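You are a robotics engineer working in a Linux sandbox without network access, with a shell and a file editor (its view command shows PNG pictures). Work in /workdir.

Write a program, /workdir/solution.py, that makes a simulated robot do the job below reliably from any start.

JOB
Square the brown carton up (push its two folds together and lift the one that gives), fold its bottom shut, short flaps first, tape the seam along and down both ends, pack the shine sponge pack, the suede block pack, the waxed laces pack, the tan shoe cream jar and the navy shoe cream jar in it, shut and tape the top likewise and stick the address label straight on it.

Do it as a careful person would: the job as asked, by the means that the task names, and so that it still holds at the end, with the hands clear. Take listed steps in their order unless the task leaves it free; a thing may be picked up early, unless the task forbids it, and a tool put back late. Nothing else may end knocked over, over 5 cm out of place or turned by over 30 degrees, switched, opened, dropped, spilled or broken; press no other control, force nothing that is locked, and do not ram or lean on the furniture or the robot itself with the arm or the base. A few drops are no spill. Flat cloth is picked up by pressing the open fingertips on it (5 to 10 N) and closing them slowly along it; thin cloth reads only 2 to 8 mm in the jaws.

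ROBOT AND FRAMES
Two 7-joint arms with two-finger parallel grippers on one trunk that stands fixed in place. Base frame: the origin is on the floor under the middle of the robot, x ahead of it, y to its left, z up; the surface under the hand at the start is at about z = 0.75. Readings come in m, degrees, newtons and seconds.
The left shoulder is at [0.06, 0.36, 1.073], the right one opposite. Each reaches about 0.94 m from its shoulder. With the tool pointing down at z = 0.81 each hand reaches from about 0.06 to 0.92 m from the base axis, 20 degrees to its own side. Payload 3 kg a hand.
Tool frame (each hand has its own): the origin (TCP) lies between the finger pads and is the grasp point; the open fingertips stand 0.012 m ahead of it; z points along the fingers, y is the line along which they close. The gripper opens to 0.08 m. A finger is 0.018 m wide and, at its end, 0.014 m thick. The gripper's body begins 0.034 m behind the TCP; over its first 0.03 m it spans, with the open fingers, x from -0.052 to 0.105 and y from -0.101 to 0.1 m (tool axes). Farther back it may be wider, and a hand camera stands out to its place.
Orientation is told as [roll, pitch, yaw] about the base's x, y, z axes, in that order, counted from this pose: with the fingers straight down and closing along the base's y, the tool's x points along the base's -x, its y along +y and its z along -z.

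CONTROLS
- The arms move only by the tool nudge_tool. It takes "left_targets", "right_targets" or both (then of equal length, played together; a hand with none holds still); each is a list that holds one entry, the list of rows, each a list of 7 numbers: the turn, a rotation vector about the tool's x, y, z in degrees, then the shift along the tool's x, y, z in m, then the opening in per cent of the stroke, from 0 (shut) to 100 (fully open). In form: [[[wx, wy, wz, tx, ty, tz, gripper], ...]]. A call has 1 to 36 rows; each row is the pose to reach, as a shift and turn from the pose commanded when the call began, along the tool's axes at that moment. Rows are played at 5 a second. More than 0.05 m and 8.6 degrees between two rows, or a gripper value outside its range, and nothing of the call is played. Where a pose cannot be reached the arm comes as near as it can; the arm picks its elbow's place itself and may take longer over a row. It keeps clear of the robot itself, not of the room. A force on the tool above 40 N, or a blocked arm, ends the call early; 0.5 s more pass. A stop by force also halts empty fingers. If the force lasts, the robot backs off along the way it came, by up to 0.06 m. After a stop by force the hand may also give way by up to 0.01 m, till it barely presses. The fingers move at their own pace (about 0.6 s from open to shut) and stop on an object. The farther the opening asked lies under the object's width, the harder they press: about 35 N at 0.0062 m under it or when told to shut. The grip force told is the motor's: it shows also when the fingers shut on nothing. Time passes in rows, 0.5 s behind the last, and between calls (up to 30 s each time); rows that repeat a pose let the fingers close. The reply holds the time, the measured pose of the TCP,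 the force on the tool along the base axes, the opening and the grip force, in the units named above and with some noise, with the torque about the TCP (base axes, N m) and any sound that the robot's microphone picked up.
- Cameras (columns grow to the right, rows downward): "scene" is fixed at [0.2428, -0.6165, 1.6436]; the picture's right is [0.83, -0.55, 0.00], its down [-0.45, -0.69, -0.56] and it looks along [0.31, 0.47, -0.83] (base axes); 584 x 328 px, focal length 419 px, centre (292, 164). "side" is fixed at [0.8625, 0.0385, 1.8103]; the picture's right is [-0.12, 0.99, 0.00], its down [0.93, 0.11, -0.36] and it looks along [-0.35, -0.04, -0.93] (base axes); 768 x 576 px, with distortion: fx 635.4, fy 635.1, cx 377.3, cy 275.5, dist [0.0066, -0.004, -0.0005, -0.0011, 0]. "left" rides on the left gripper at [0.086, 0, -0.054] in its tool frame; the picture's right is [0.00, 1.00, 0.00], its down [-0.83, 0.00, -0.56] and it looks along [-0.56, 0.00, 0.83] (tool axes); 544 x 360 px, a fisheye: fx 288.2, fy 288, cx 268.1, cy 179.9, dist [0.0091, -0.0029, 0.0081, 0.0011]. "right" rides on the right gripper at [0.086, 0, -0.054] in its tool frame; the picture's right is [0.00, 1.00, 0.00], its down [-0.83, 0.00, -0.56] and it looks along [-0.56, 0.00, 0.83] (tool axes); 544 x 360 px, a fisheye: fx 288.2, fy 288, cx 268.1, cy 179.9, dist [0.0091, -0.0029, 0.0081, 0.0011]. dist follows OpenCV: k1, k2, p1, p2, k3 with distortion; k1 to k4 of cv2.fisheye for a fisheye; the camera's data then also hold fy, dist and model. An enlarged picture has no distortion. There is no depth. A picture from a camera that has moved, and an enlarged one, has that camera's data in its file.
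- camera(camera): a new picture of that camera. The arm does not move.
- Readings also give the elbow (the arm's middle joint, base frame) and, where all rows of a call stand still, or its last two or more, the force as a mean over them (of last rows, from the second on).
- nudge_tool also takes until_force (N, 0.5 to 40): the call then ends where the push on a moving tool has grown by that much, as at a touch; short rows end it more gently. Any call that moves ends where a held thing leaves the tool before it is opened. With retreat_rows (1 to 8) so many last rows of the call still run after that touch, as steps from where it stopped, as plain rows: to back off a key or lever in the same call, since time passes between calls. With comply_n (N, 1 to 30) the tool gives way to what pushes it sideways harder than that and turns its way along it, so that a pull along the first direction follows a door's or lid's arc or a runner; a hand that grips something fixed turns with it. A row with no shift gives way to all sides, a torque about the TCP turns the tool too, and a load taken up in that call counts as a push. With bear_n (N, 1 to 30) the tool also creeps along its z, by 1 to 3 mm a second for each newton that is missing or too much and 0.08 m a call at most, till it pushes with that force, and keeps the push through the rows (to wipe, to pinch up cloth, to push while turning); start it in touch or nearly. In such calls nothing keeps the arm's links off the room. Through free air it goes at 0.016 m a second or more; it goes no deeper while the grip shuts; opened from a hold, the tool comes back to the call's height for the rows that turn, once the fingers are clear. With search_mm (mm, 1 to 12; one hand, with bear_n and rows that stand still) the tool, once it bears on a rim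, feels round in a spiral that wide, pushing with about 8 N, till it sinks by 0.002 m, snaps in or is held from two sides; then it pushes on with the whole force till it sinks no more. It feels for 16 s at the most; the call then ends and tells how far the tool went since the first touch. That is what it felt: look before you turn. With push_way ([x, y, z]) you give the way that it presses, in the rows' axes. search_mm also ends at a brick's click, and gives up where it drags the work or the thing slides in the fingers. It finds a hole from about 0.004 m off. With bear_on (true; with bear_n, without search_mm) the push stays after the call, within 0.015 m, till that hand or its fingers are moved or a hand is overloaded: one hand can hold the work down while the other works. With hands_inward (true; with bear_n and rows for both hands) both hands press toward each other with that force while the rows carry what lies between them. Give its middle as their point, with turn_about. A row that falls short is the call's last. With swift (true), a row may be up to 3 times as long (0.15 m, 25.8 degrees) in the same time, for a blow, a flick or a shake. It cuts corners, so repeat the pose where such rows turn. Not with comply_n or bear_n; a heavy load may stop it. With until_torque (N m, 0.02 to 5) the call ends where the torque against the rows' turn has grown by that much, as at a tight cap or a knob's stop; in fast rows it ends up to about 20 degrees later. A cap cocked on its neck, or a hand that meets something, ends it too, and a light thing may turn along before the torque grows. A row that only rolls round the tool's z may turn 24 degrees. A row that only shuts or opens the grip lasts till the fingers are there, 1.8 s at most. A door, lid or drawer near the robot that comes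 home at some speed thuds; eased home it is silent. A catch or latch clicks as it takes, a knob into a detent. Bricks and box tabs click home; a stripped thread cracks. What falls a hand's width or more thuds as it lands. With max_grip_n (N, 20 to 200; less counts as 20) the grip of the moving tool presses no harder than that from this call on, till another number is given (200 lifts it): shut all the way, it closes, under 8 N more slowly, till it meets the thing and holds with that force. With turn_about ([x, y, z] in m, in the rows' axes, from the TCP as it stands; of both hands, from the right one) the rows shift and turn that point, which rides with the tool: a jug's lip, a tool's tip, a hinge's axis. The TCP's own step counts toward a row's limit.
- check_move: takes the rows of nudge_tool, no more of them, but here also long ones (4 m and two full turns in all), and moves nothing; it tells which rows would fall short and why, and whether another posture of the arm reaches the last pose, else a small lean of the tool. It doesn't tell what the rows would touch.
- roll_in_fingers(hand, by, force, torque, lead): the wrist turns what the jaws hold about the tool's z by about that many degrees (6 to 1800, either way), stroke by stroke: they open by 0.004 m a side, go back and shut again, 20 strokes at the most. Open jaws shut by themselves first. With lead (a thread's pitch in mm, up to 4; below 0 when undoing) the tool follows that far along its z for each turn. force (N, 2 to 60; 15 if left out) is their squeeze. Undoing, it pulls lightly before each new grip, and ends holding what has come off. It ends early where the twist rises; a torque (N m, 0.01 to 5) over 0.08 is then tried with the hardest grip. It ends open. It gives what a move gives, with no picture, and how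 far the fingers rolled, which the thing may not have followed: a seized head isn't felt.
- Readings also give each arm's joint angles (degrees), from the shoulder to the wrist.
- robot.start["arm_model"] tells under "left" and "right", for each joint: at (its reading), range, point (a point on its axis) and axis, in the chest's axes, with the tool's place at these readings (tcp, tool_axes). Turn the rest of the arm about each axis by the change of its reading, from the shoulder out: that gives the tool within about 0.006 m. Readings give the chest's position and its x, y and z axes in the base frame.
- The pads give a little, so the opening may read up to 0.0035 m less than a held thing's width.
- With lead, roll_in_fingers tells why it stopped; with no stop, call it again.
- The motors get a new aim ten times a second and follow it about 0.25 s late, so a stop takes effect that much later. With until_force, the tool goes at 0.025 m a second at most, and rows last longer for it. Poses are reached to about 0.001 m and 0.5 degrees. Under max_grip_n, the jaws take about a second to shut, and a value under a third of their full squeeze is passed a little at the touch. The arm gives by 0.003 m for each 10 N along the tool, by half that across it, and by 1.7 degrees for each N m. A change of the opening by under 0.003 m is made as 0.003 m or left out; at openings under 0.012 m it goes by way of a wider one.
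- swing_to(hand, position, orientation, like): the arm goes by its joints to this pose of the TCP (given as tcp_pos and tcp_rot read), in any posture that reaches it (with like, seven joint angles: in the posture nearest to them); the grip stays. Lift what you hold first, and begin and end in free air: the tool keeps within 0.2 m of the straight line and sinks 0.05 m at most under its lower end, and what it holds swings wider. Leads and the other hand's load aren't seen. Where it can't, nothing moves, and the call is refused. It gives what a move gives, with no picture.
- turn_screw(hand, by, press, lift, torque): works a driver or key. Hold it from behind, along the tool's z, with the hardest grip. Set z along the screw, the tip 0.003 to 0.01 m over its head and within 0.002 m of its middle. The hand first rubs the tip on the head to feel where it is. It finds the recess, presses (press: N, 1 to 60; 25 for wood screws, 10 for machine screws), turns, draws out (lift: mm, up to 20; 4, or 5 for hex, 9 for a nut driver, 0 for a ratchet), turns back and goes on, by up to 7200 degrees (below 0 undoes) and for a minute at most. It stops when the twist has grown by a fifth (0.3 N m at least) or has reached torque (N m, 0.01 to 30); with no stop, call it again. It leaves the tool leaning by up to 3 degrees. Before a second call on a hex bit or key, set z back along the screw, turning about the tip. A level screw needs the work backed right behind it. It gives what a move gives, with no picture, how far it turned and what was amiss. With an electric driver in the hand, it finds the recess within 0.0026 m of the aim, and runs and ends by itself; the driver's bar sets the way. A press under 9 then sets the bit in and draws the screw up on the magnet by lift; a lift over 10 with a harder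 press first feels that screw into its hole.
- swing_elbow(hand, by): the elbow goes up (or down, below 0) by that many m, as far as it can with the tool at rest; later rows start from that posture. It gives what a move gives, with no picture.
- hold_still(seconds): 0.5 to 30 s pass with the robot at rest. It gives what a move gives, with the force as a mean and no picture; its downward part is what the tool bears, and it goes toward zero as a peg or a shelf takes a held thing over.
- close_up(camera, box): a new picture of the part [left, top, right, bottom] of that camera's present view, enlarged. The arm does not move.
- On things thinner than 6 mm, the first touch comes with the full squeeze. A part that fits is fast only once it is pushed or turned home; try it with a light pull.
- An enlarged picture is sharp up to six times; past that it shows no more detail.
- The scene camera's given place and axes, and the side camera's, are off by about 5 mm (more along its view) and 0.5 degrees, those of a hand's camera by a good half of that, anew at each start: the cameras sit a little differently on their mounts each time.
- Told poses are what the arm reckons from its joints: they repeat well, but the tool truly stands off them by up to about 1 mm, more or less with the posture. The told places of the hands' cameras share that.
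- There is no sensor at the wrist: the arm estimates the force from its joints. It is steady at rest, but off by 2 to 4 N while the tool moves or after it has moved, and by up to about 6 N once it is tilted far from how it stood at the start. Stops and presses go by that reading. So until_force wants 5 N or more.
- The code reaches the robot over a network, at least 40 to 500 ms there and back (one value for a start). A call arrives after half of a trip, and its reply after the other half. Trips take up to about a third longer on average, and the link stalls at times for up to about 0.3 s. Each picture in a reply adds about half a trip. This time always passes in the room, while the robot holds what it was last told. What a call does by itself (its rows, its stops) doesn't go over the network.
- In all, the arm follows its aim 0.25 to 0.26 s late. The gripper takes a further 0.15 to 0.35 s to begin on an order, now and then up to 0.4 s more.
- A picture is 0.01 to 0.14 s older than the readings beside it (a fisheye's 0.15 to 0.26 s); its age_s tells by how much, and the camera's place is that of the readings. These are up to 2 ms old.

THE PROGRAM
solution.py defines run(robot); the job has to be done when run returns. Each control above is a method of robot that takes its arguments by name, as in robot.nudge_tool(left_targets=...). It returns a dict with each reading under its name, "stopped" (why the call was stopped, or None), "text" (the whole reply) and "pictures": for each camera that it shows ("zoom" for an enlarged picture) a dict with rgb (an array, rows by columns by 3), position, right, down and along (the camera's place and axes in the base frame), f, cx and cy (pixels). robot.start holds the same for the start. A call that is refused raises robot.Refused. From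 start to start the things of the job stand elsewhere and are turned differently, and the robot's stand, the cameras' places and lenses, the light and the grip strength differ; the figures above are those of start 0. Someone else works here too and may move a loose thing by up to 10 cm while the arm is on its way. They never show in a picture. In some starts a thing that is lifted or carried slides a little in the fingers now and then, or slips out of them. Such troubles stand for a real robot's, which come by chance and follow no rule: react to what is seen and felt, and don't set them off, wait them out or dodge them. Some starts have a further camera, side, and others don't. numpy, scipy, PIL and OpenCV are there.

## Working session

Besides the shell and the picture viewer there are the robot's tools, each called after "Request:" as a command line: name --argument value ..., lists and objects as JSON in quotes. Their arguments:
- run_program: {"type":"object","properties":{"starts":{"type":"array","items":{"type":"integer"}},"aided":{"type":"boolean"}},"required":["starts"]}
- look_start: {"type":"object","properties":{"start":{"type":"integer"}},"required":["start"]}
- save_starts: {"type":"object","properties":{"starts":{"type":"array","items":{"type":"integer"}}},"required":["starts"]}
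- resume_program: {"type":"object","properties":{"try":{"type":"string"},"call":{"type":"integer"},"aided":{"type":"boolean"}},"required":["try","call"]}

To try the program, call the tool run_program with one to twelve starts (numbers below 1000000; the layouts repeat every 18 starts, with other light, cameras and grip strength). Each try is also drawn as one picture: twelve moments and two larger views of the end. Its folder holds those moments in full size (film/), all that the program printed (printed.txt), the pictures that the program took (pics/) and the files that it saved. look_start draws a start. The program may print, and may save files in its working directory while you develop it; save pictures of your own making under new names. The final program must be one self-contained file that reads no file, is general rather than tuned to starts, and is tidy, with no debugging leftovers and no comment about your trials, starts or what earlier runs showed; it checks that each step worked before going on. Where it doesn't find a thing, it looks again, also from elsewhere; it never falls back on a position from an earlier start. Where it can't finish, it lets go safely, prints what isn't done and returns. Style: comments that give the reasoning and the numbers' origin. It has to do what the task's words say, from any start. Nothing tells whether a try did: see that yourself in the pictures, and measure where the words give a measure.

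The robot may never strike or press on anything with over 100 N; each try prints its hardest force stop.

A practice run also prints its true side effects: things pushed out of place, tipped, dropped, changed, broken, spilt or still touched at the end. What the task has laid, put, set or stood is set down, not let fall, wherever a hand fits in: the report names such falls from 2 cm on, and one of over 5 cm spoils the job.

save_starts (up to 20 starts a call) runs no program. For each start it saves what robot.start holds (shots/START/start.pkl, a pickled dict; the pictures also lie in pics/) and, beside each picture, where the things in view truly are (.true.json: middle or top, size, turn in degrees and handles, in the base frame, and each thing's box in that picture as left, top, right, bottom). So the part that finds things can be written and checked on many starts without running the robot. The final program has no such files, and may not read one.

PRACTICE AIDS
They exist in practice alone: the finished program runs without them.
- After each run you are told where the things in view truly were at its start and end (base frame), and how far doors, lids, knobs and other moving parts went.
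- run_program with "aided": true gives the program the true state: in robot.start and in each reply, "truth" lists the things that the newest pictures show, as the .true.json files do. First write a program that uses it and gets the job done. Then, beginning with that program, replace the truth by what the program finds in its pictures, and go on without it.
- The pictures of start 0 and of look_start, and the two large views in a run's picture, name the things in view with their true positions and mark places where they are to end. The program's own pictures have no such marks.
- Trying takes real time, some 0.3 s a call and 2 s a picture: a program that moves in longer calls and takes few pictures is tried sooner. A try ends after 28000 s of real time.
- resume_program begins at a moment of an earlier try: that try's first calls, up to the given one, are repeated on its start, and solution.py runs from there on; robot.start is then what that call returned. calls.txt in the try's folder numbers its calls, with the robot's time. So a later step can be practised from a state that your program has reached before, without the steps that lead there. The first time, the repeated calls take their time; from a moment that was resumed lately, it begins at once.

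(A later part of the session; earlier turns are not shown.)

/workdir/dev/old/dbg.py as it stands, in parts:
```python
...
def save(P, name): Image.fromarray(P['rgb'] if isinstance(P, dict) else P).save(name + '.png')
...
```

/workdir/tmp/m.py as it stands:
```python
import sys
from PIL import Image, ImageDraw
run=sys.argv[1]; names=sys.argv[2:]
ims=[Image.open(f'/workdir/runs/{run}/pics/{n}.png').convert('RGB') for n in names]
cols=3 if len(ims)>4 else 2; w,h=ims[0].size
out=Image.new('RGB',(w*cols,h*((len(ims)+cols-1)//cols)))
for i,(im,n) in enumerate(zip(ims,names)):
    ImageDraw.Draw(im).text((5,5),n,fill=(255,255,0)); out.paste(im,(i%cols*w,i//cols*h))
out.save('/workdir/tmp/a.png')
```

View /workdir/runs/079_start158/film.png

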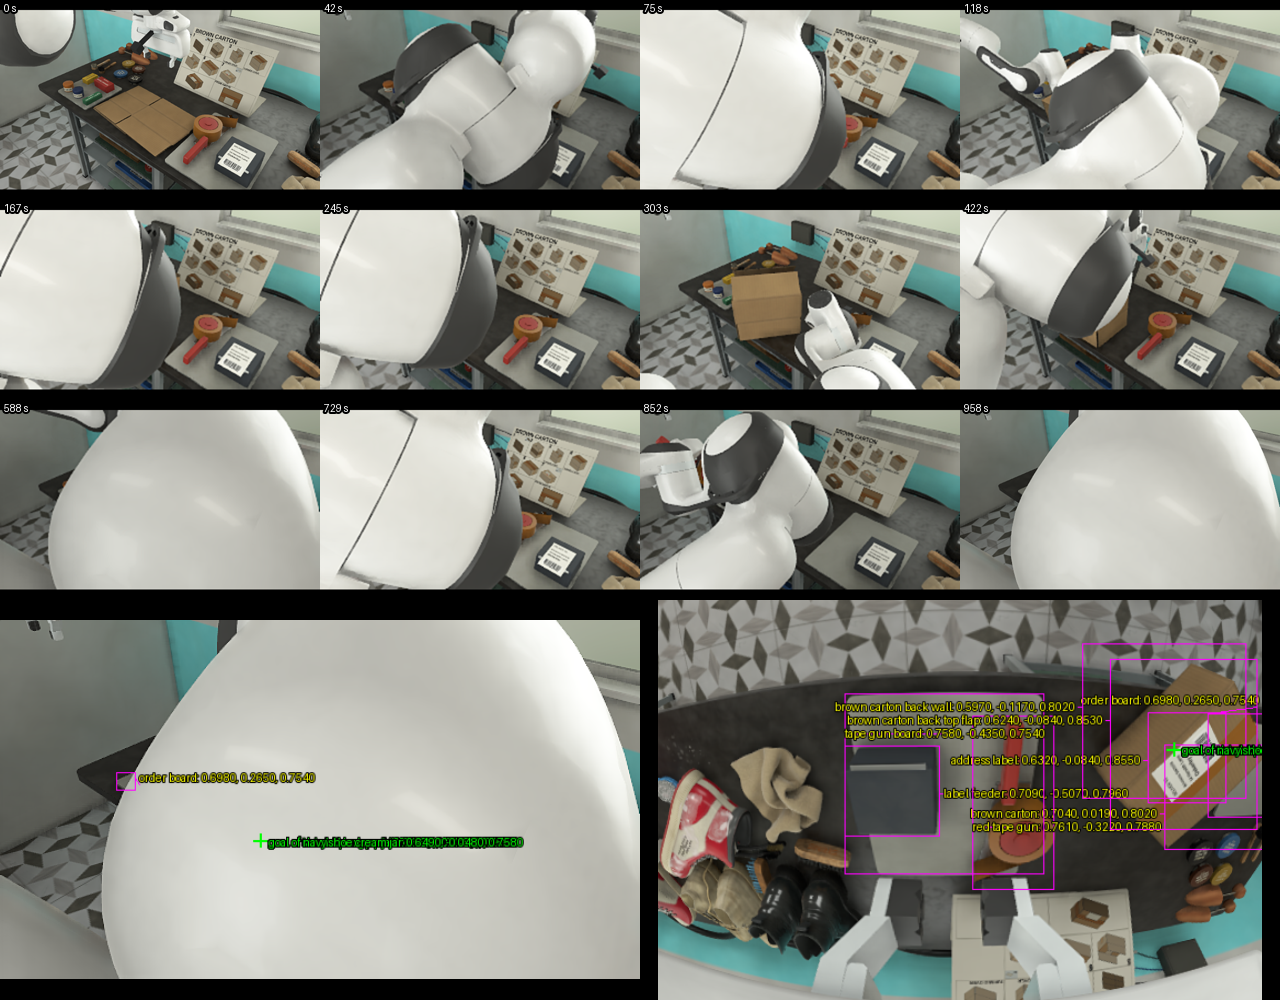

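```bash
cd /workdir; ls runs/079_start158/pics | grep png | tr '\n' ' '; echo; sed -n 1,12p runs/079_start158/calls.txt | cut -c1-200; for s in 161 165; do ls runs/079_start$s/pics | grep png | tr '\n' ' '; echo; done; cat runs/079_start158/pics/447_left.json
```

```text
000_left.png 000_right.png 000_scene.png 000_side.png 006_left.png 007_right.png 010_left.png 012_left.png 015_left.png 017_left.png 021_right.png 023_right.png 026_right.png 029_right.png 034_left.png 036_right.png 041_left.png 042_right.png 052_left.png 053_right.png 058_left.png 059_right.png 081_left.png 082_right.png 086_right.png 099_left.png 100_right.png 105_left.png 106_right.png 118_left.png 119_right.png 123_left.png 125_right.png 135_left.png 136_right.png 140_left.png 141_right.png 150_left.png 151_right.png 155_right.png 158_right.png 165_right.png 168_right.png 172_right.png 175_right.png 178_left.png 214_left.png 215_right.png 217_right.png 220_left.png 221_right.png 229_left.png 230_right.png 233_left.png 234_right.png 246_left.png 247_right.png 251_right.png 262_left.png 263_right.png 267_left.png 270_left.png 275_left.png 282_left.png 284_left.png 287_left.png 292_left.png 299_left.png 301_left.png 304_left.png 310_left.png 316_left.png 318_left.png 321_left.png 327_left.png 333_left.png 335_left.png 338_left.png 344_left.png 350_left.png 353_left.png 354_right.png 358_left.png 359_right.png 367_left.png 368_right.png 372_left.png 373_right.png 383_left.png 384_right.png 387_left.png 388_right.png 396_left.png 397_right.png 401_right.png 404_right.png 407_right.png 410_right.png 413_left.png 447_left.png 448_right.png 450_right.png 453_right.png 455_right.png 463_right.png 466_right.png 473_left.png 474_right.png 490_left.png 491_right.png 
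1 4.2 s swing_to
2 8.3 s swing_to
3 10.0 s swing_to
4 11.8 s swing_to
5 12.4 s camera
6 13.0 s camera
7 16.1 s swing_to
8 16.6 s camera
9 18.8 s swing_to
10 19.3 s camera
11 21.5 s swing_to
12 22.0 s camera
000_left.png 000_right.png 000_scene.png 000_side.png 006_left.png 008_right.png 010_left.png 013_left.png 015_left.png 018_left.png 022_right.png 025_right.png 027_right.png 030_right.png 035_left.png 036_right.png 042_left.png 043_right.png 053_left.png 054_right.png 059_left.png 060_right.png 082_left.png 083_right.png 087_right.png 100_left.png 101_right.png 106_left.png 107_right.png 119_left.png 120_right.png 125_left.png 126_right.png 137_left.png 138_right.png 141_left.png 142_right.png 152_left.png 153_right.png 156_right.png 160_right.png 166_right.png 170_right.png 173_right.png 177_right.png 180_left.png 216_left.png 217_right.png 219_right.png 222_left.png 223_right.png 231_left.png 232_right.png 235_left.png 236_right.png 249_left.png 250_right.png 254_right.png 265_left.png 266_right.png 269_left.png 272_left.png 281_left.png 282_right.png 285_left.png 287_left.png 289_left.png 293_left.png 298_left.png 304_left.png 307_left.png 310_left.png 315_left.png 321_left.png 324_left.png 327_left.png 332_left.png 339_left.png 341_left.png 344_left.png 349_left.png 356_left.png 358_left.png 361_left.png 366_left.png 372_left.png 376_left.png 377_right.png 381_left.png 382_right.png 389_left.png 390_right.png 395_left.png 396_right.png 405_left.png 406_right.png 409_left.png 410_right.png 419_left.png 420_right.png 423_right.png 426_right.png 429_right.png 432_right.png 436_left.png 468_left.png 469_right.png 471_right.png 475_right.png 477_right.png 484_right.png 487_right.png 494_left.png 495_right.png 511_left.png 512_right.png 
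000_left.png 000_right.png 000_scene.png 000_side.png 006_left.png 008_right.png 010_left.png 013_left.png 016_left.png 018_left.png 022_right.png 025_right.png 027_right.png 030_right.png 035_left.png 036_right.png 041_left.png 042_right.png 052_left.png 053_right.png 058_left.png 059_right.png 081_left.png 082_right.png 086_right.png 099_left.png 100_right.png 105_left.png 106_right.png 118_left.png 119_right.png 124_left.png 125_right.png 136_left.png 137_right.png 140_left.png 141_right.png 151_left.png 152_right.png 155_right.png 159_right.png 165_right.png 169_right.png 172_right.png 180_left.png 181_right.png 183_right.png 186_right.png 189_right.png 196_right.png 199_right.png 203_right.png 206_right.png 209_left.png 244_left.png 245_right.png 247_right.png 250_left.png 251_right.png 259_left.png 260_right.png 263_left.png 264_right.png 276_left.png 277_right.png 281_right.png 292_left.png 293_right.png 296_left.png 300_left.png 305_left.png 311_left.png 314_left.png 317_left.png 322_left.png 328_left.png 331_left.png 334_left.png 339_left.png 345_left.png 348_left.png 351_left.png 356_left.png 362_left.png 365_left.png 368_left.png 373_left.png 379_left.png 383_left.png 384_right.png 388_left.png 389_right.png 396_left.png 397_right.png 401_left.png 402_right.png 412_left.png 413_right.png 416_left.png 417_right.png 426_left.png 427_right.png 430_right.png 433_right.png 436_right.png 439_right.png 442_left.png 476_left.png 477_right.png 479_right.png 482_right.png 484_right.png 492_right.png 495_right.png 502_left.png 503_right.png 519_left.png 520_right.png 
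{"position": [0.4863, 0.161, 1.2453], "right": [0.7881, 0.6155, -0.0011], "down": [0.496, -0.6341, 0.5933], "along": [0.3644, -0.4681, -0.805], "f": 288.2, "cx": 268.1, "cy": 179.9, "fy": 288.0, "dist": [0.0091, -0.0029, 0.0081, 0.0011], "model": "fisheye", "age_s": 0.203}
```

```bash
cd /workdir; cat > tmp/chk.py <<'EOF'
import sys, glob, os
from PIL import Image, ImageDraw
pref, starts, out = sys.argv[1], sys.argv[2].split(','), sys.argv[3]
rows=[]
for s in starts:
    d=f'runs/{pref}_start{s}/pics'
    P=sorted(os.path.basename(p)[:-4] for p in glob.glob(d+'/*.png')); P=[p for p in P if not p.startswith('000')]
    n=[int(p.split('_')[0]) for p in P]
    tri=[i for i in range(1,len(P)-2) if n[i]-n[i-1]>25 and P[i].endswith('left') and P[i+1].endswith('right') and P[i+2].endswith('right')]
    picks=[]
    for i in tri: picks+=[P[i],P[i+2]]
    picks+=P[-1:]
    rows.append((s,d,picks))
W,H=300,230
im=Image.new('RGB',(W*max(len(r[2]) for r in rows),H*len(rows)))
for j,(s,d,picks) in enumerate(rows):
    for i,p in enumerate(picks):
        a=Image.open(f'{d}/{p}.png').convert('RGB')
        near = i%2==1
        w,h=(390,299) if near else (260,199)
        cy=180+(0 if near else 15)
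        a=a.crop((268-w//2,cy-h//2,268+w//2,cy+h//2)).resize((W,H),Image.LANCZOS)
        ImageDraw.Draw(a).text((3,3),f'{s} {p}',fill=(255,255,0)); im.paste(a,(i*W,j*H))
im.save(out)
EOF
python3 tmp/chk.py 079 158,159,160,161 tmp/a.png; python3 tmp/chk.py 079 162,163,164,165 tmp/b.png; python3 tmp/chk.py 079 166,167,168,169 tmp/c.png
```

```text
(no output)
```

View /workdir/tmp/a.png

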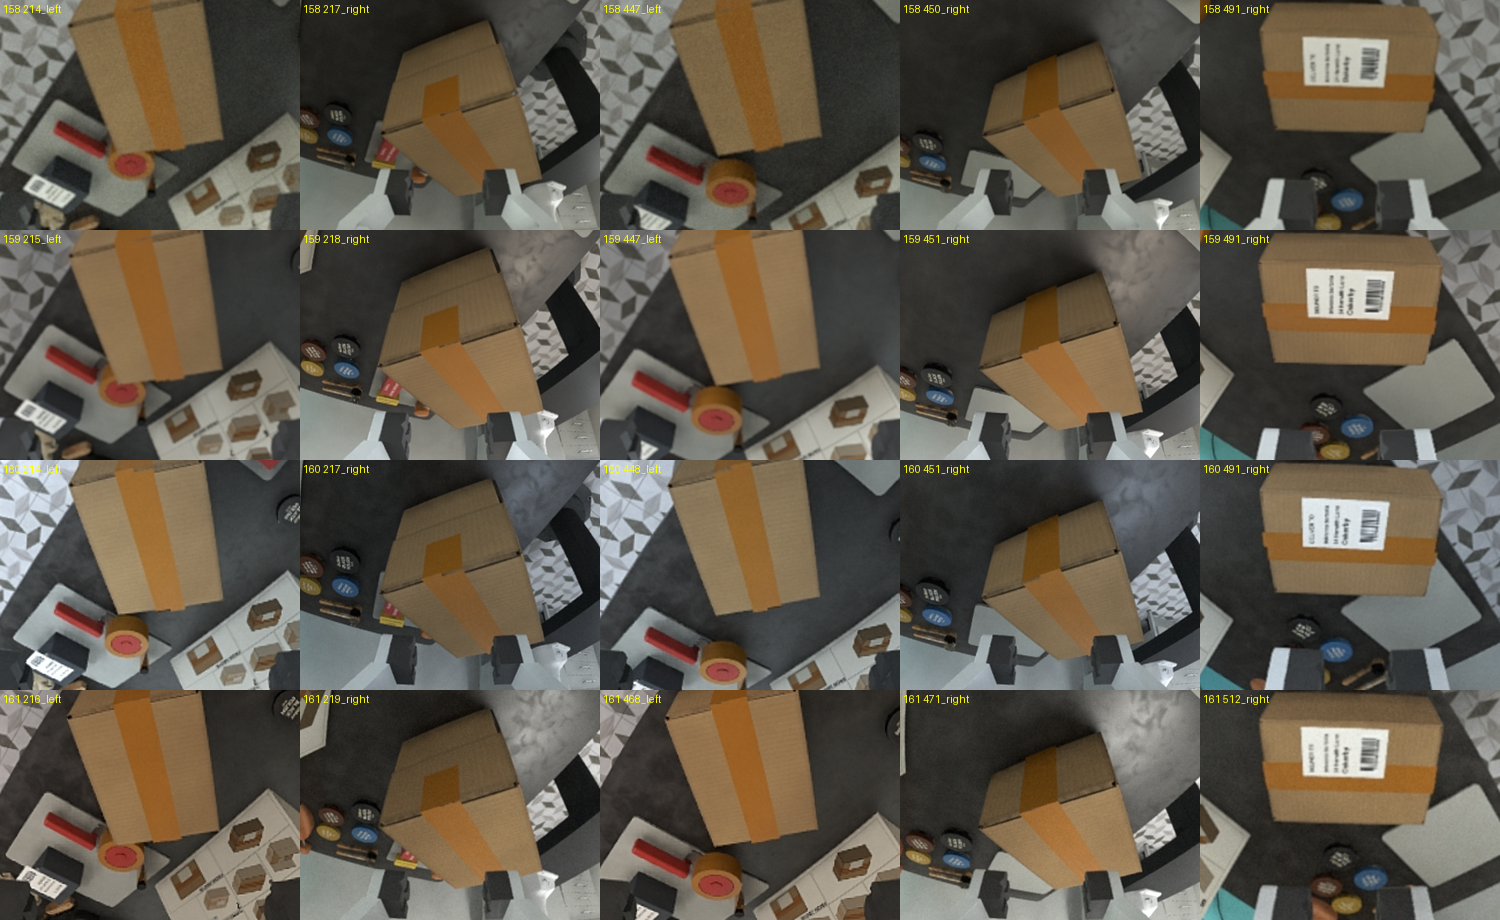

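View /workdir/tmp/b.png

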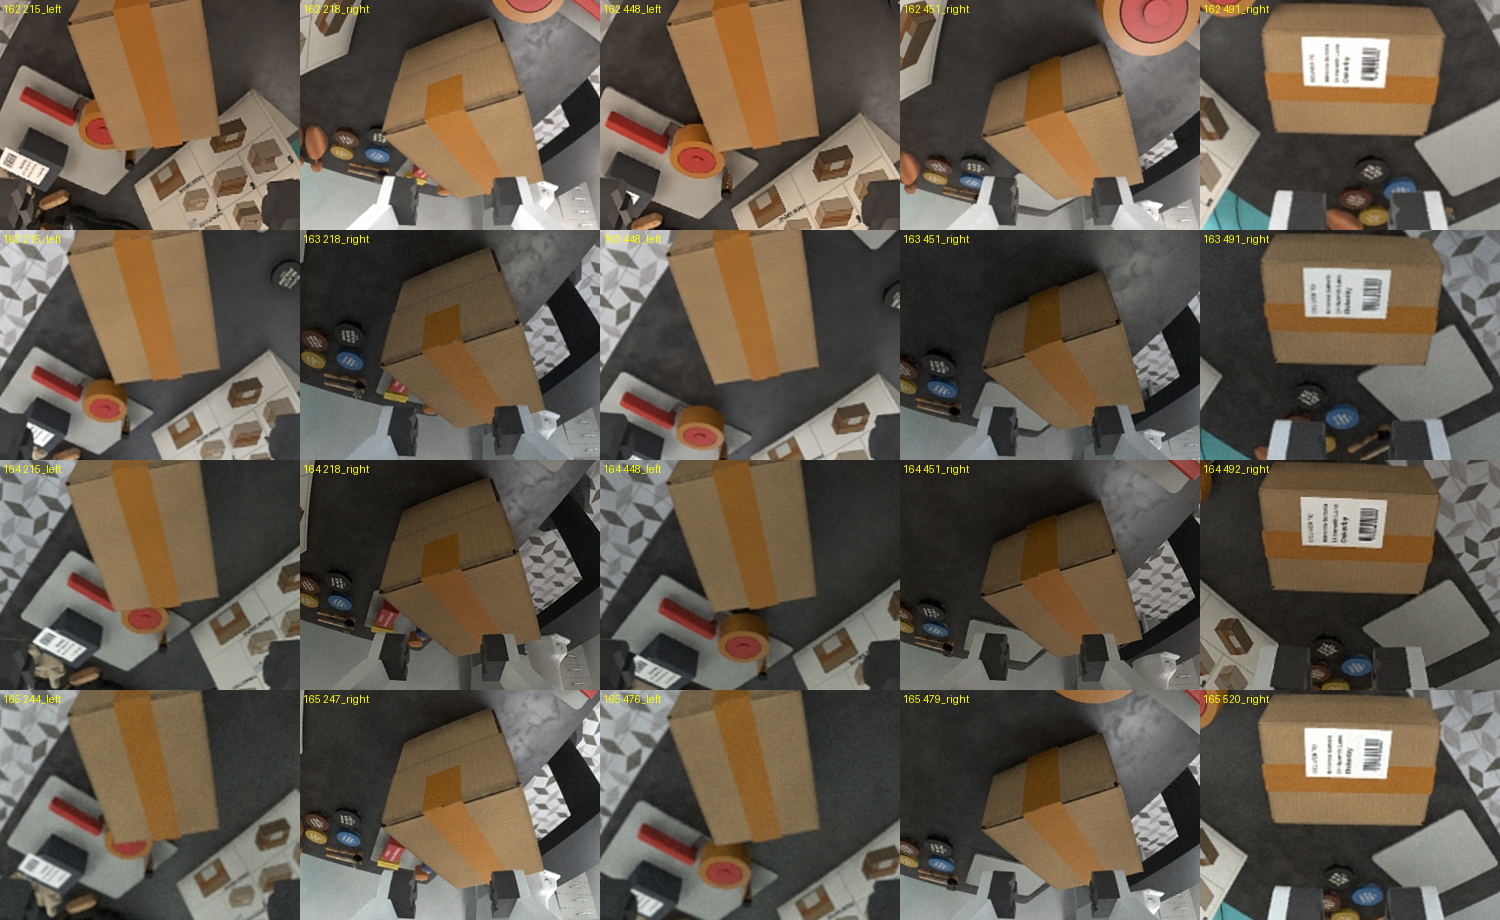

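View /workdir/tmp/c.png

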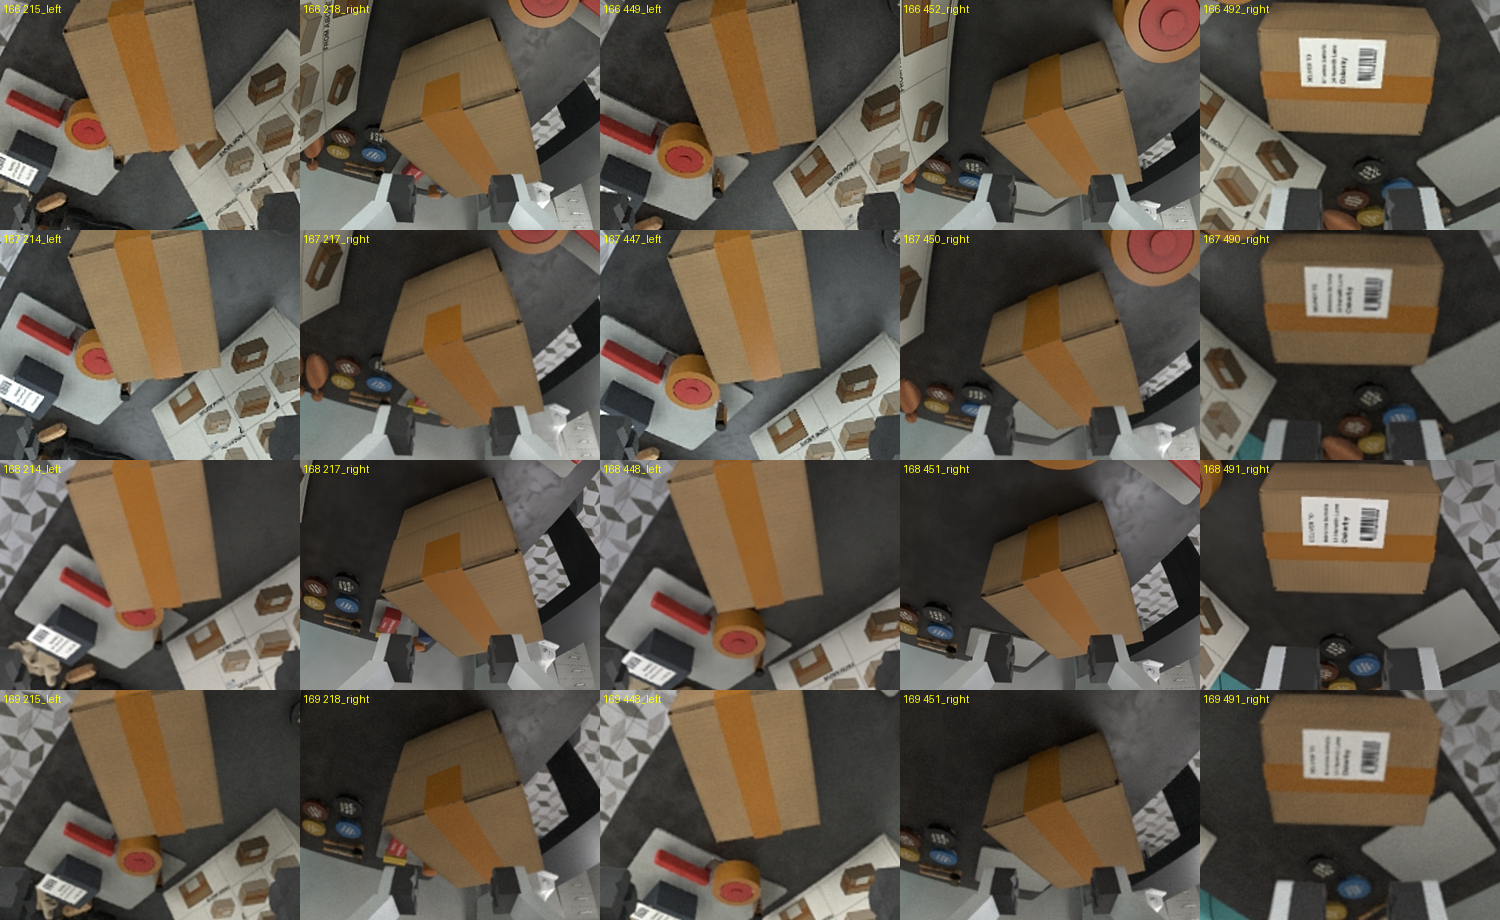

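```bash
cd /workdir; cat > tmp/chk2.py <<'EOF'
import sys, glob, os
from PIL import Image, ImageDraw
pref, starts, out = sys.argv[1], sys.argv[2].split(','), sys.argv[3]
cells=[]
for s in starts:
    d=f'runs/{pref}_start{s}/pics'
    P=sorted(os.path.basename(p)[:-4] for p in glob.glob(d+'/*.png')); P=[p for p in P if not p.startswith('000')]
    n=[int(p.split('_')[0]) for p in P]
    tri=[i for i in range(1,len(P)-2) if n[i]-n[i-1]>25 and P[i].endswith('left') and P[i+1].endswith('right') and P[i+2].endswith('right')]
    cells+=[(s,d,P[i]) for i in tri]
W,H=255,200; C=6
im=Image.new('RGB',(W*C,H*((len(cells)+C-1)//C)))
for k,(s,d,p) in enumerate(cells):
    a=Image.open(f'{d}/{p}.png').convert('RGB').crop((175,40,345,173)).resize((W,H),Image.LANCZOS)
    ImageDraw.Draw(a).text((3,3),f'{s} {p}',fill=(255,0,0)); im.paste(a,(k%C*W,k//C*H))
im.save(out)
EOF
python3 tmp/chk2.py 079 158,159,160,161,162,163,164,165,166,167,168,169 tmp/b.png
python3 tmp/m.py 079_start161 269_left 272_left 281_left 282_right 285_left 287_left 289_left 293_left 298_left; cp tmp/a.png tmp/c.png
python3 tmp/m.py 079_start165 169_right 172_right 180_left 181_right 183_right 186_right 189_right 196_right 199_right
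grep -v -E "^[0-9]+ [0-9.]+ s (swing_to|camera|nudge_tool|hold_still|swing_elbow)$" runs/079_start16[15]/calls.txt | head; sed -n 140,172p runs/079_start165/calls.txt | tr '\n' ';'; echo;  sed -n 235,262p runs/079_start161/calls.txt | tr '\n' ';'
```

```text
140 309.3 s nudge_tool;141 311.1 s nudge_tool;142 313.1 s nudge_tool;143 316.8 s swing_to;144 318.6 s swing_to;145 319.1 s camera;146 319.7 s camera;147 322.9 s swing_to;148 323.5 s camera;149 325.4 s swing_to;150 329.2 s swing_to;151 329.7 s camera;152 331.2 s swing_to;153 332.6 s nudge_tool;154 333.2 s camera;155 337.1 s nudge_tool;156 338.9 s nudge_tool;157 340.7 s nudge_tool;158 343.4 s nudge_tool;159 344.9 s swing_to;160 345.5 s camera;161 350.6 s swing_to;162 352.2 s nudge_tool;163 352.7 s camera;164 356.1 s nudge_tool;165 358.1 s nudge_tool;166 358.6 s camera;167 360.2 s nudge_tool;168 367.0 s nudge_tool;169 367.7 s camera;170 369.7 s swing_to;171 371.1 s nudge_tool;172 371.7 s camera;
235 548.9 s swing_to;236 549.4 s camera;237 550.1 s camera;238 553.1 s swing_to;239 556.2 s swing_to;240 556.8 s camera;241 559.4 s swing_to;242 560.0 s camera;243 563.2 s swing_to;244 563.8 s camera;245 566.8 s swing_to;246 568.7 s nudge_tool;247 569.3 s camera;248 572.5 s nudge_tool;249 575.0 s nudge_tool;250 576.5 s nudge_tool;251 581.0 s nudge_tool;252 581.6 s camera;253 584.2 s nudge_tool;254 589.5 s nudge_tool;255 591.3 s nudge_tool;256 592.8 s nudge_tool;257 594.7 s nudge_tool;258 595.3 s camera;259 598.6 s swing_to;260 599.2 s camera;261 601.1 s swing_to;262 603.0 s nudge_tool;
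```

View /workdir/tmp/b.png

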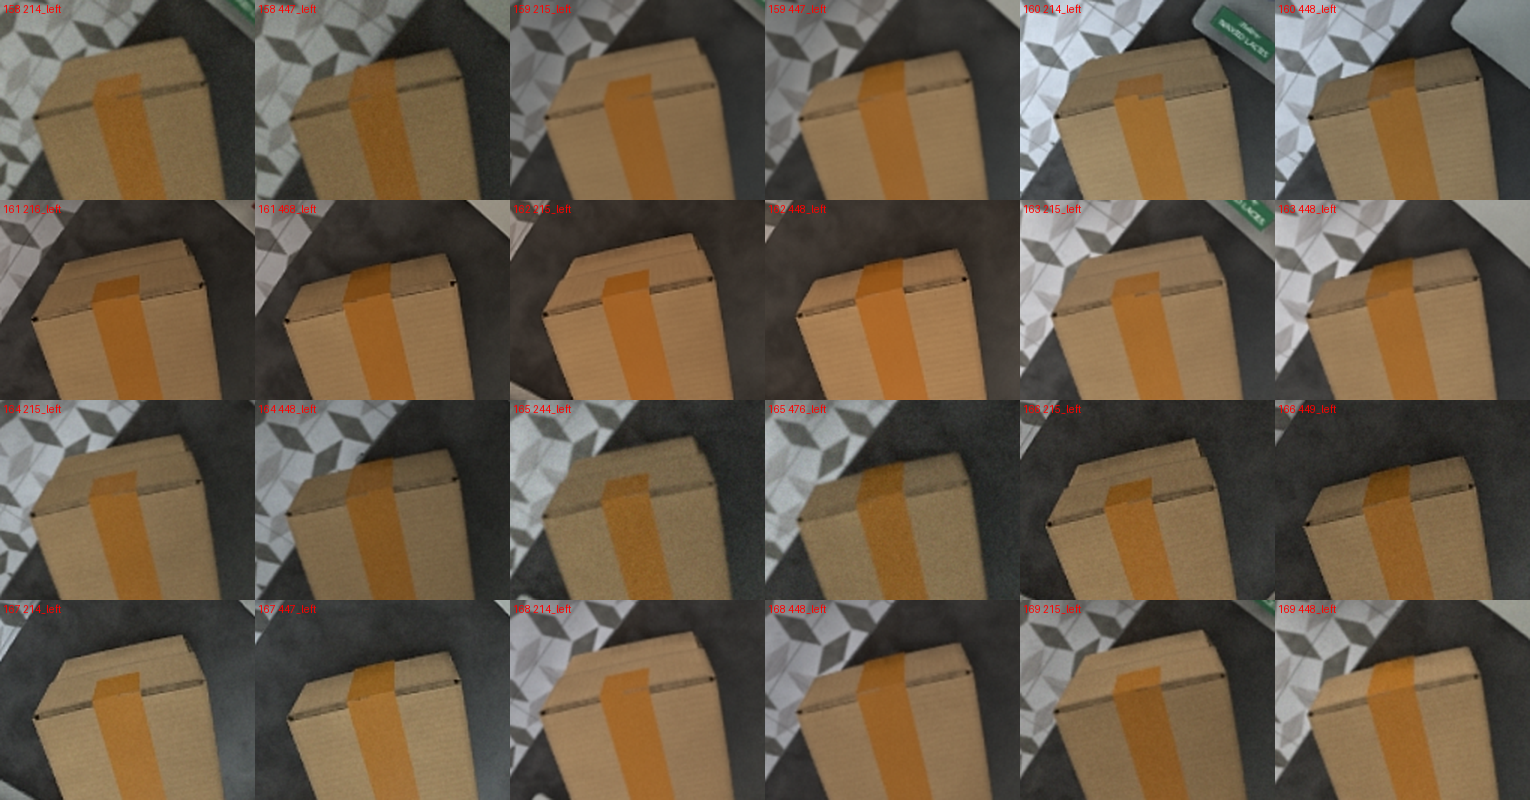

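View /workdir/tmp/c.png

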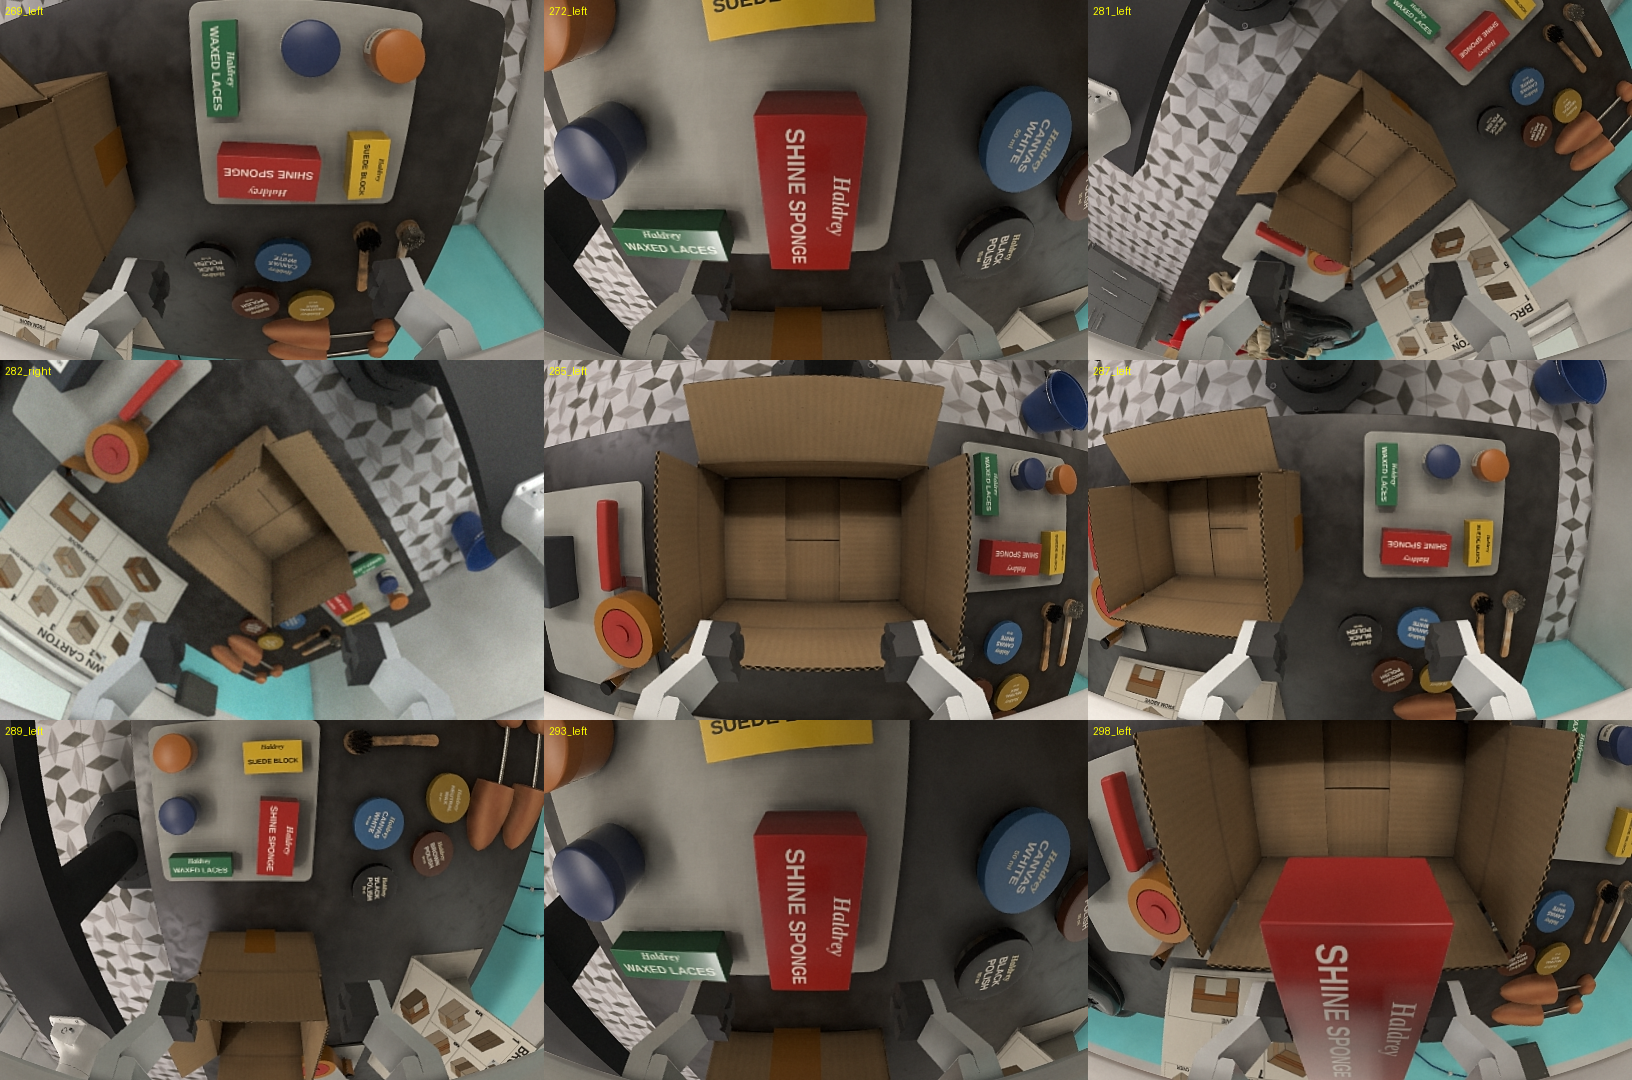

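View /workdir/tmp/a.png

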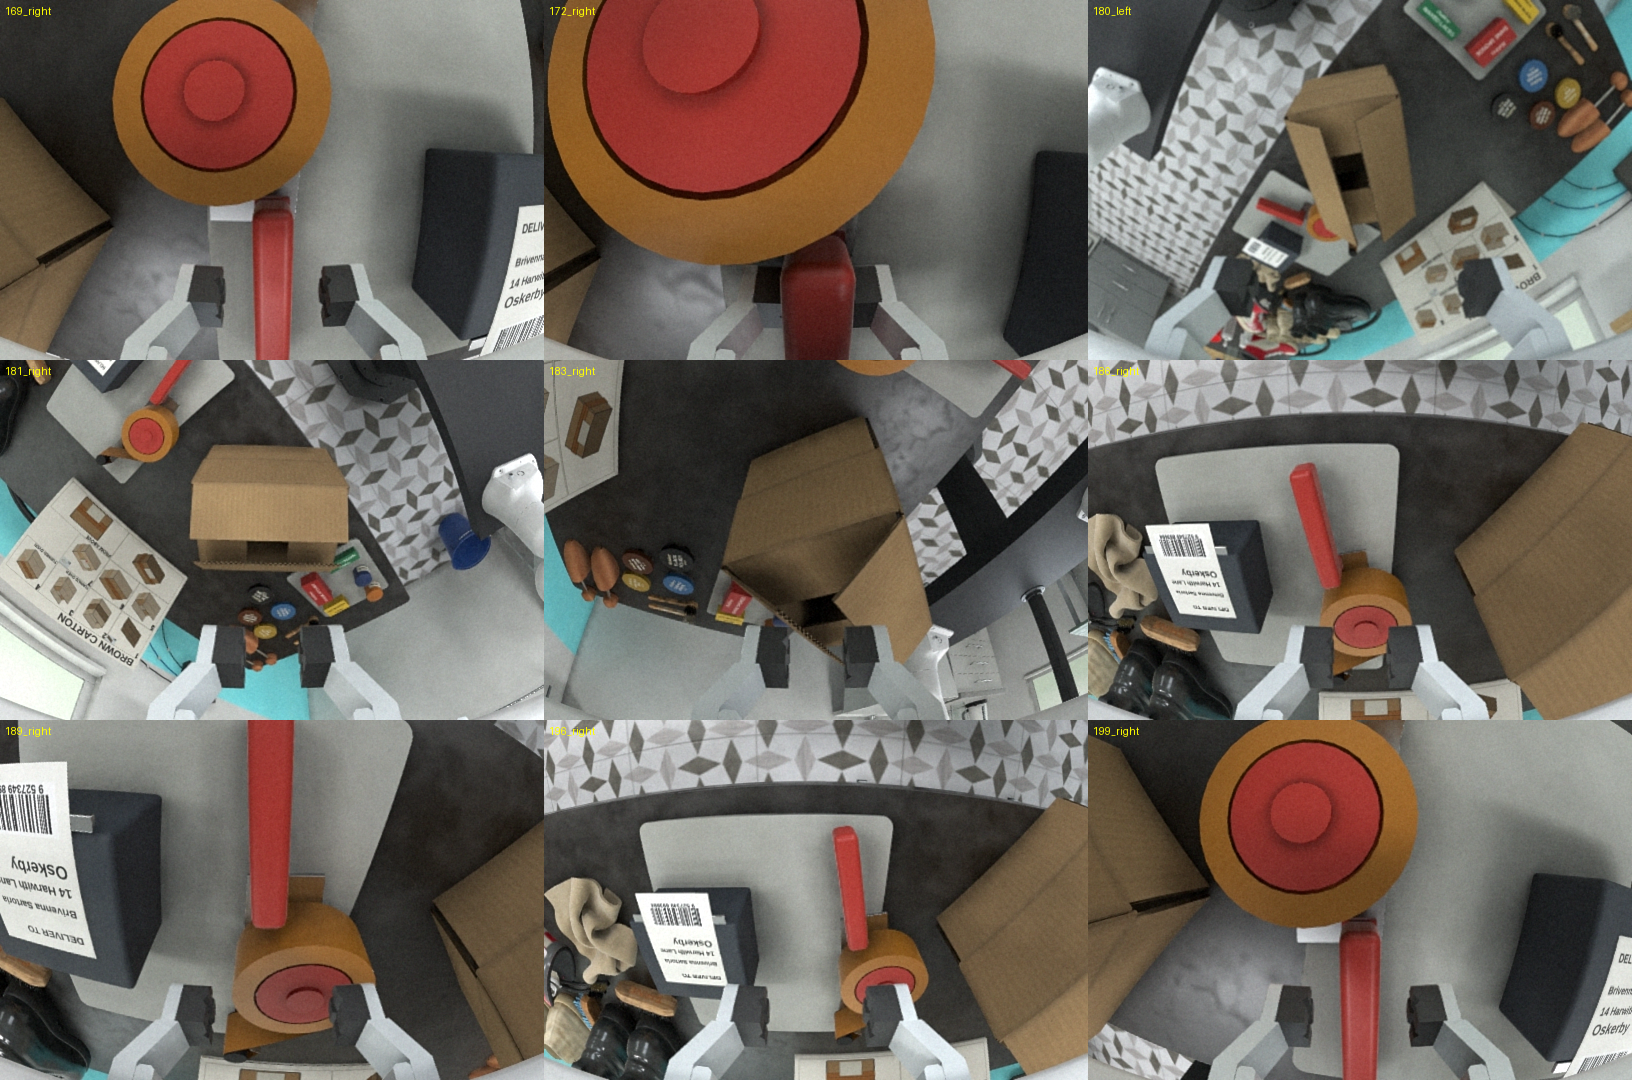

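```bash
cd /workdir; awk '{print $1,$2,$4}' runs/079_start161/calls.txt | sed -n 222,247p | tr '\n' ';'; echo; echo;  awk '{print $1,$2,$4}' runs/079_start165/calls.txt | sed -n 128,172p | tr '\n' ';'; echo; echo; awk '{print $1,$2,$4}' runs/079_start158/calls.txt | sed -n 128,160p | tr '\n' ';'; echo; echo; awk '{print $1,$2,$4}' runs/079_start158/calls.txt | sed -n 220,240p | tr '\n' ';'
```

```text
222 522.0 camera;223 524.3 swing_to;224 526.1 swing_to;225 526.7 camera;226 530.2 swing_to;227 532.1 nudge_tool;228 532.6 camera;229 535.8 nudge_tool;230 538.3 nudge_tool;231 539.9 nudge_tool;232 541.9 nudge_tool;233 544.9 nudge_tool;234 547.2 swing_to;235 548.9 swing_to;236 549.4 camera;237 550.1 camera;238 553.1 swing_to;239 556.2 swing_to;240 556.8 camera;241 559.4 swing_to;242 560.0 camera;243 563.2 swing_to;244 563.8 camera;245 566.8 swing_to;246 568.7 nudge_tool;247 569.3 camera;

128 287.6 nudge_tool;129 289.0 nudge_tool;130 291.7 nudge_tool;131 293.2 swing_to;132 293.7 camera;133 298.5 swing_to;134 300.1 nudge_tool;135 300.6 camera;136 304.1 nudge_tool;137 306.1 nudge_tool;138 306.6 camera;139 308.0 nudge_tool;140 309.3 nudge_tool;141 311.1 nudge_tool;142 313.1 nudge_tool;143 316.8 swing_to;144 318.6 swing_to;145 319.1 camera;146 319.7 camera;147 322.9 swing_to;148 323.5 camera;149 325.4 swing_to;150 329.2 swing_to;151 329.7 camera;152 331.2 swing_to;153 332.6 nudge_tool;154 333.2 camera;155 337.1 nudge_tool;156 338.9 nudge_tool;157 340.7 nudge_tool;158 343.4 nudge_tool;159 344.9 swing_to;160 345.5 camera;161 350.6 swing_to;162 352.2 nudge_tool;163 352.7 camera;164 356.1 nudge_tool;165 358.1 nudge_tool;166 358.6 camera;167 360.2 nudge_tool;168 367.0 nudge_tool;169 367.7 camera;170 369.7 swing_to;171 371.1 nudge_tool;172 371.7 camera;

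128 286.0 nudge_tool;129 287.4 nudge_tool;130 290.0 nudge_tool;131 291.7 swing_to;132 292.2 camera;133 297.1 swing_to;134 298.7 nudge_tool;135 299.2 camera;136 302.6 nudge_tool;137 304.7 nudge_tool;138 305.2 camera;139 306.8 nudge_tool;140 313.4 nudge_tool;141 313.9 camera;142 316.3 swing_to;143 317.7 nudge_tool;144 318.2 camera;145 320.7 nudge_tool;146 323.2 nudge_tool;147 324.4 swing_elbow;148 326.4 nudge_tool;149 329.0 nudge_tool;150 331.0 nudge_tool;151 332.0 nudge_tool;152 334.6 nudge_tool;153 337.8 nudge_tool;154 339.0 swing_elbow;155 343.0 nudge_tool;156 344.1 swing_elbow;157 345.5 nudge_tool;158 349.3 nudge_tool;159 351.6 nudge_tool;160 358.2 nudge_tool;

220 495.7 camera;221 496.3 camera;222 498.5 swing_to;223 500.5 swing_to;224 501.0 camera;225 504.4 swing_to;226 506.2 nudge_tool;227 506.7 camera;228 509.8 nudge_tool;229 512.4 nudge_tool;230 513.8 nudge_tool;231 518.2 nudge_tool;232 518.7 camera;233 521.0 nudge_tool;234 526.2 nudge_tool;235 528.0 nudge_tool;236 529.4 nudge_tool;237 531.2 nudge_tool;238 531.8 camera;239 534.4 swing_to;240 535.0 camera;
```

```bash
cd /workdir; cat > tmp/div.py <<'EOF'
import sys, difflib
def load(r):
    L=[l.split() for l in open(f'/workdir/runs/{r}/calls.txt')]
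    return [(int(l[0]),float(l[1]),l[3],' '.join(l[4:])) for l in L if len(l)>=4]
ref=load(sys.argv[1])
for r in sys.argv[2:]:
    a=load(r)
    A=[x[2] for x in ref if x[2]!='swing_elbow']; aa=[x for x in a if x[2]!='swing_elbow']; B=[x[2] for x in aa]
    ops=[o for o in difflib.SequenceMatcher(None,A,B,autojunk=False).get_opcodes() if o[0]!='equal']
    print(r,len(a),[(o[0][:3],o[2]-o[1],o[4]-o[3],'call',aa[min(o[3],len(aa)-1)][0],'t',aa[min(o[3],len(aa)-1)][1]) for o in ops], [x for x in a if x[3]])
EOF
wc -l runs/070_*/calls.txt | tr '\n' ' '; echo; python3 tmp/div.py 070_start146 070_start147 070_start153 070_start156 070_start157; echo; python3 tmp/div.py 079_start158 $(cd runs; ls -d 079_*)
```

```text
   435 runs/070_start146/calls.txt    450 runs/070_start147/calls.txt    435 runs/070_start148/calls.txt    433 runs/070_start149/calls.txt    434 runs/070_start150/calls.txt    434 runs/070_start151/calls.txt    434 runs/070_start152/calls.txt    468 runs/070_start153/calls.txt    449 runs/070_start154/calls.txt    542 runs/070_start155/calls.txt    472 runs/070_start156/calls.txt    467 runs/070_start157/calls.txt   5453 total 
070_start147 450 [('ins', 0, 15, 'call', 244, 't', 538.4)] []
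070_start153 468 [('ins', 0, 34, 'call', 400, 't', 899.6)] []
070_start156 472 [('ins', 0, 19, 'call', 246, 't', 587.6), ('ins', 0, 19, 'call', 303, 't', 714.5)] []
070_start157 467 [('ins', 0, 1, 'call', 1, 't', 4.5), ('ins', 0, 13, 'call', 26, 't', 57.4), ('ins', 0, 19, 'call', 309, 't', 698.7)] []

079_start158 438 [] []
079_start159 438 [] []
079_start160 438 [] []
079_start161 457 [('ins', 0, 19, 'call', 233, 't', 544.9)] []
079_start162 438 [] []
079_start163 438 [] []
079_start164 439 [] []
079_start165 466 [('ins', 0, 28, 'call', 120, 't', 273.7)] []
079_start166 439 [] []
079_start167 437 [] []
079_start168 438 [] []
079_start169 438 [] []
```

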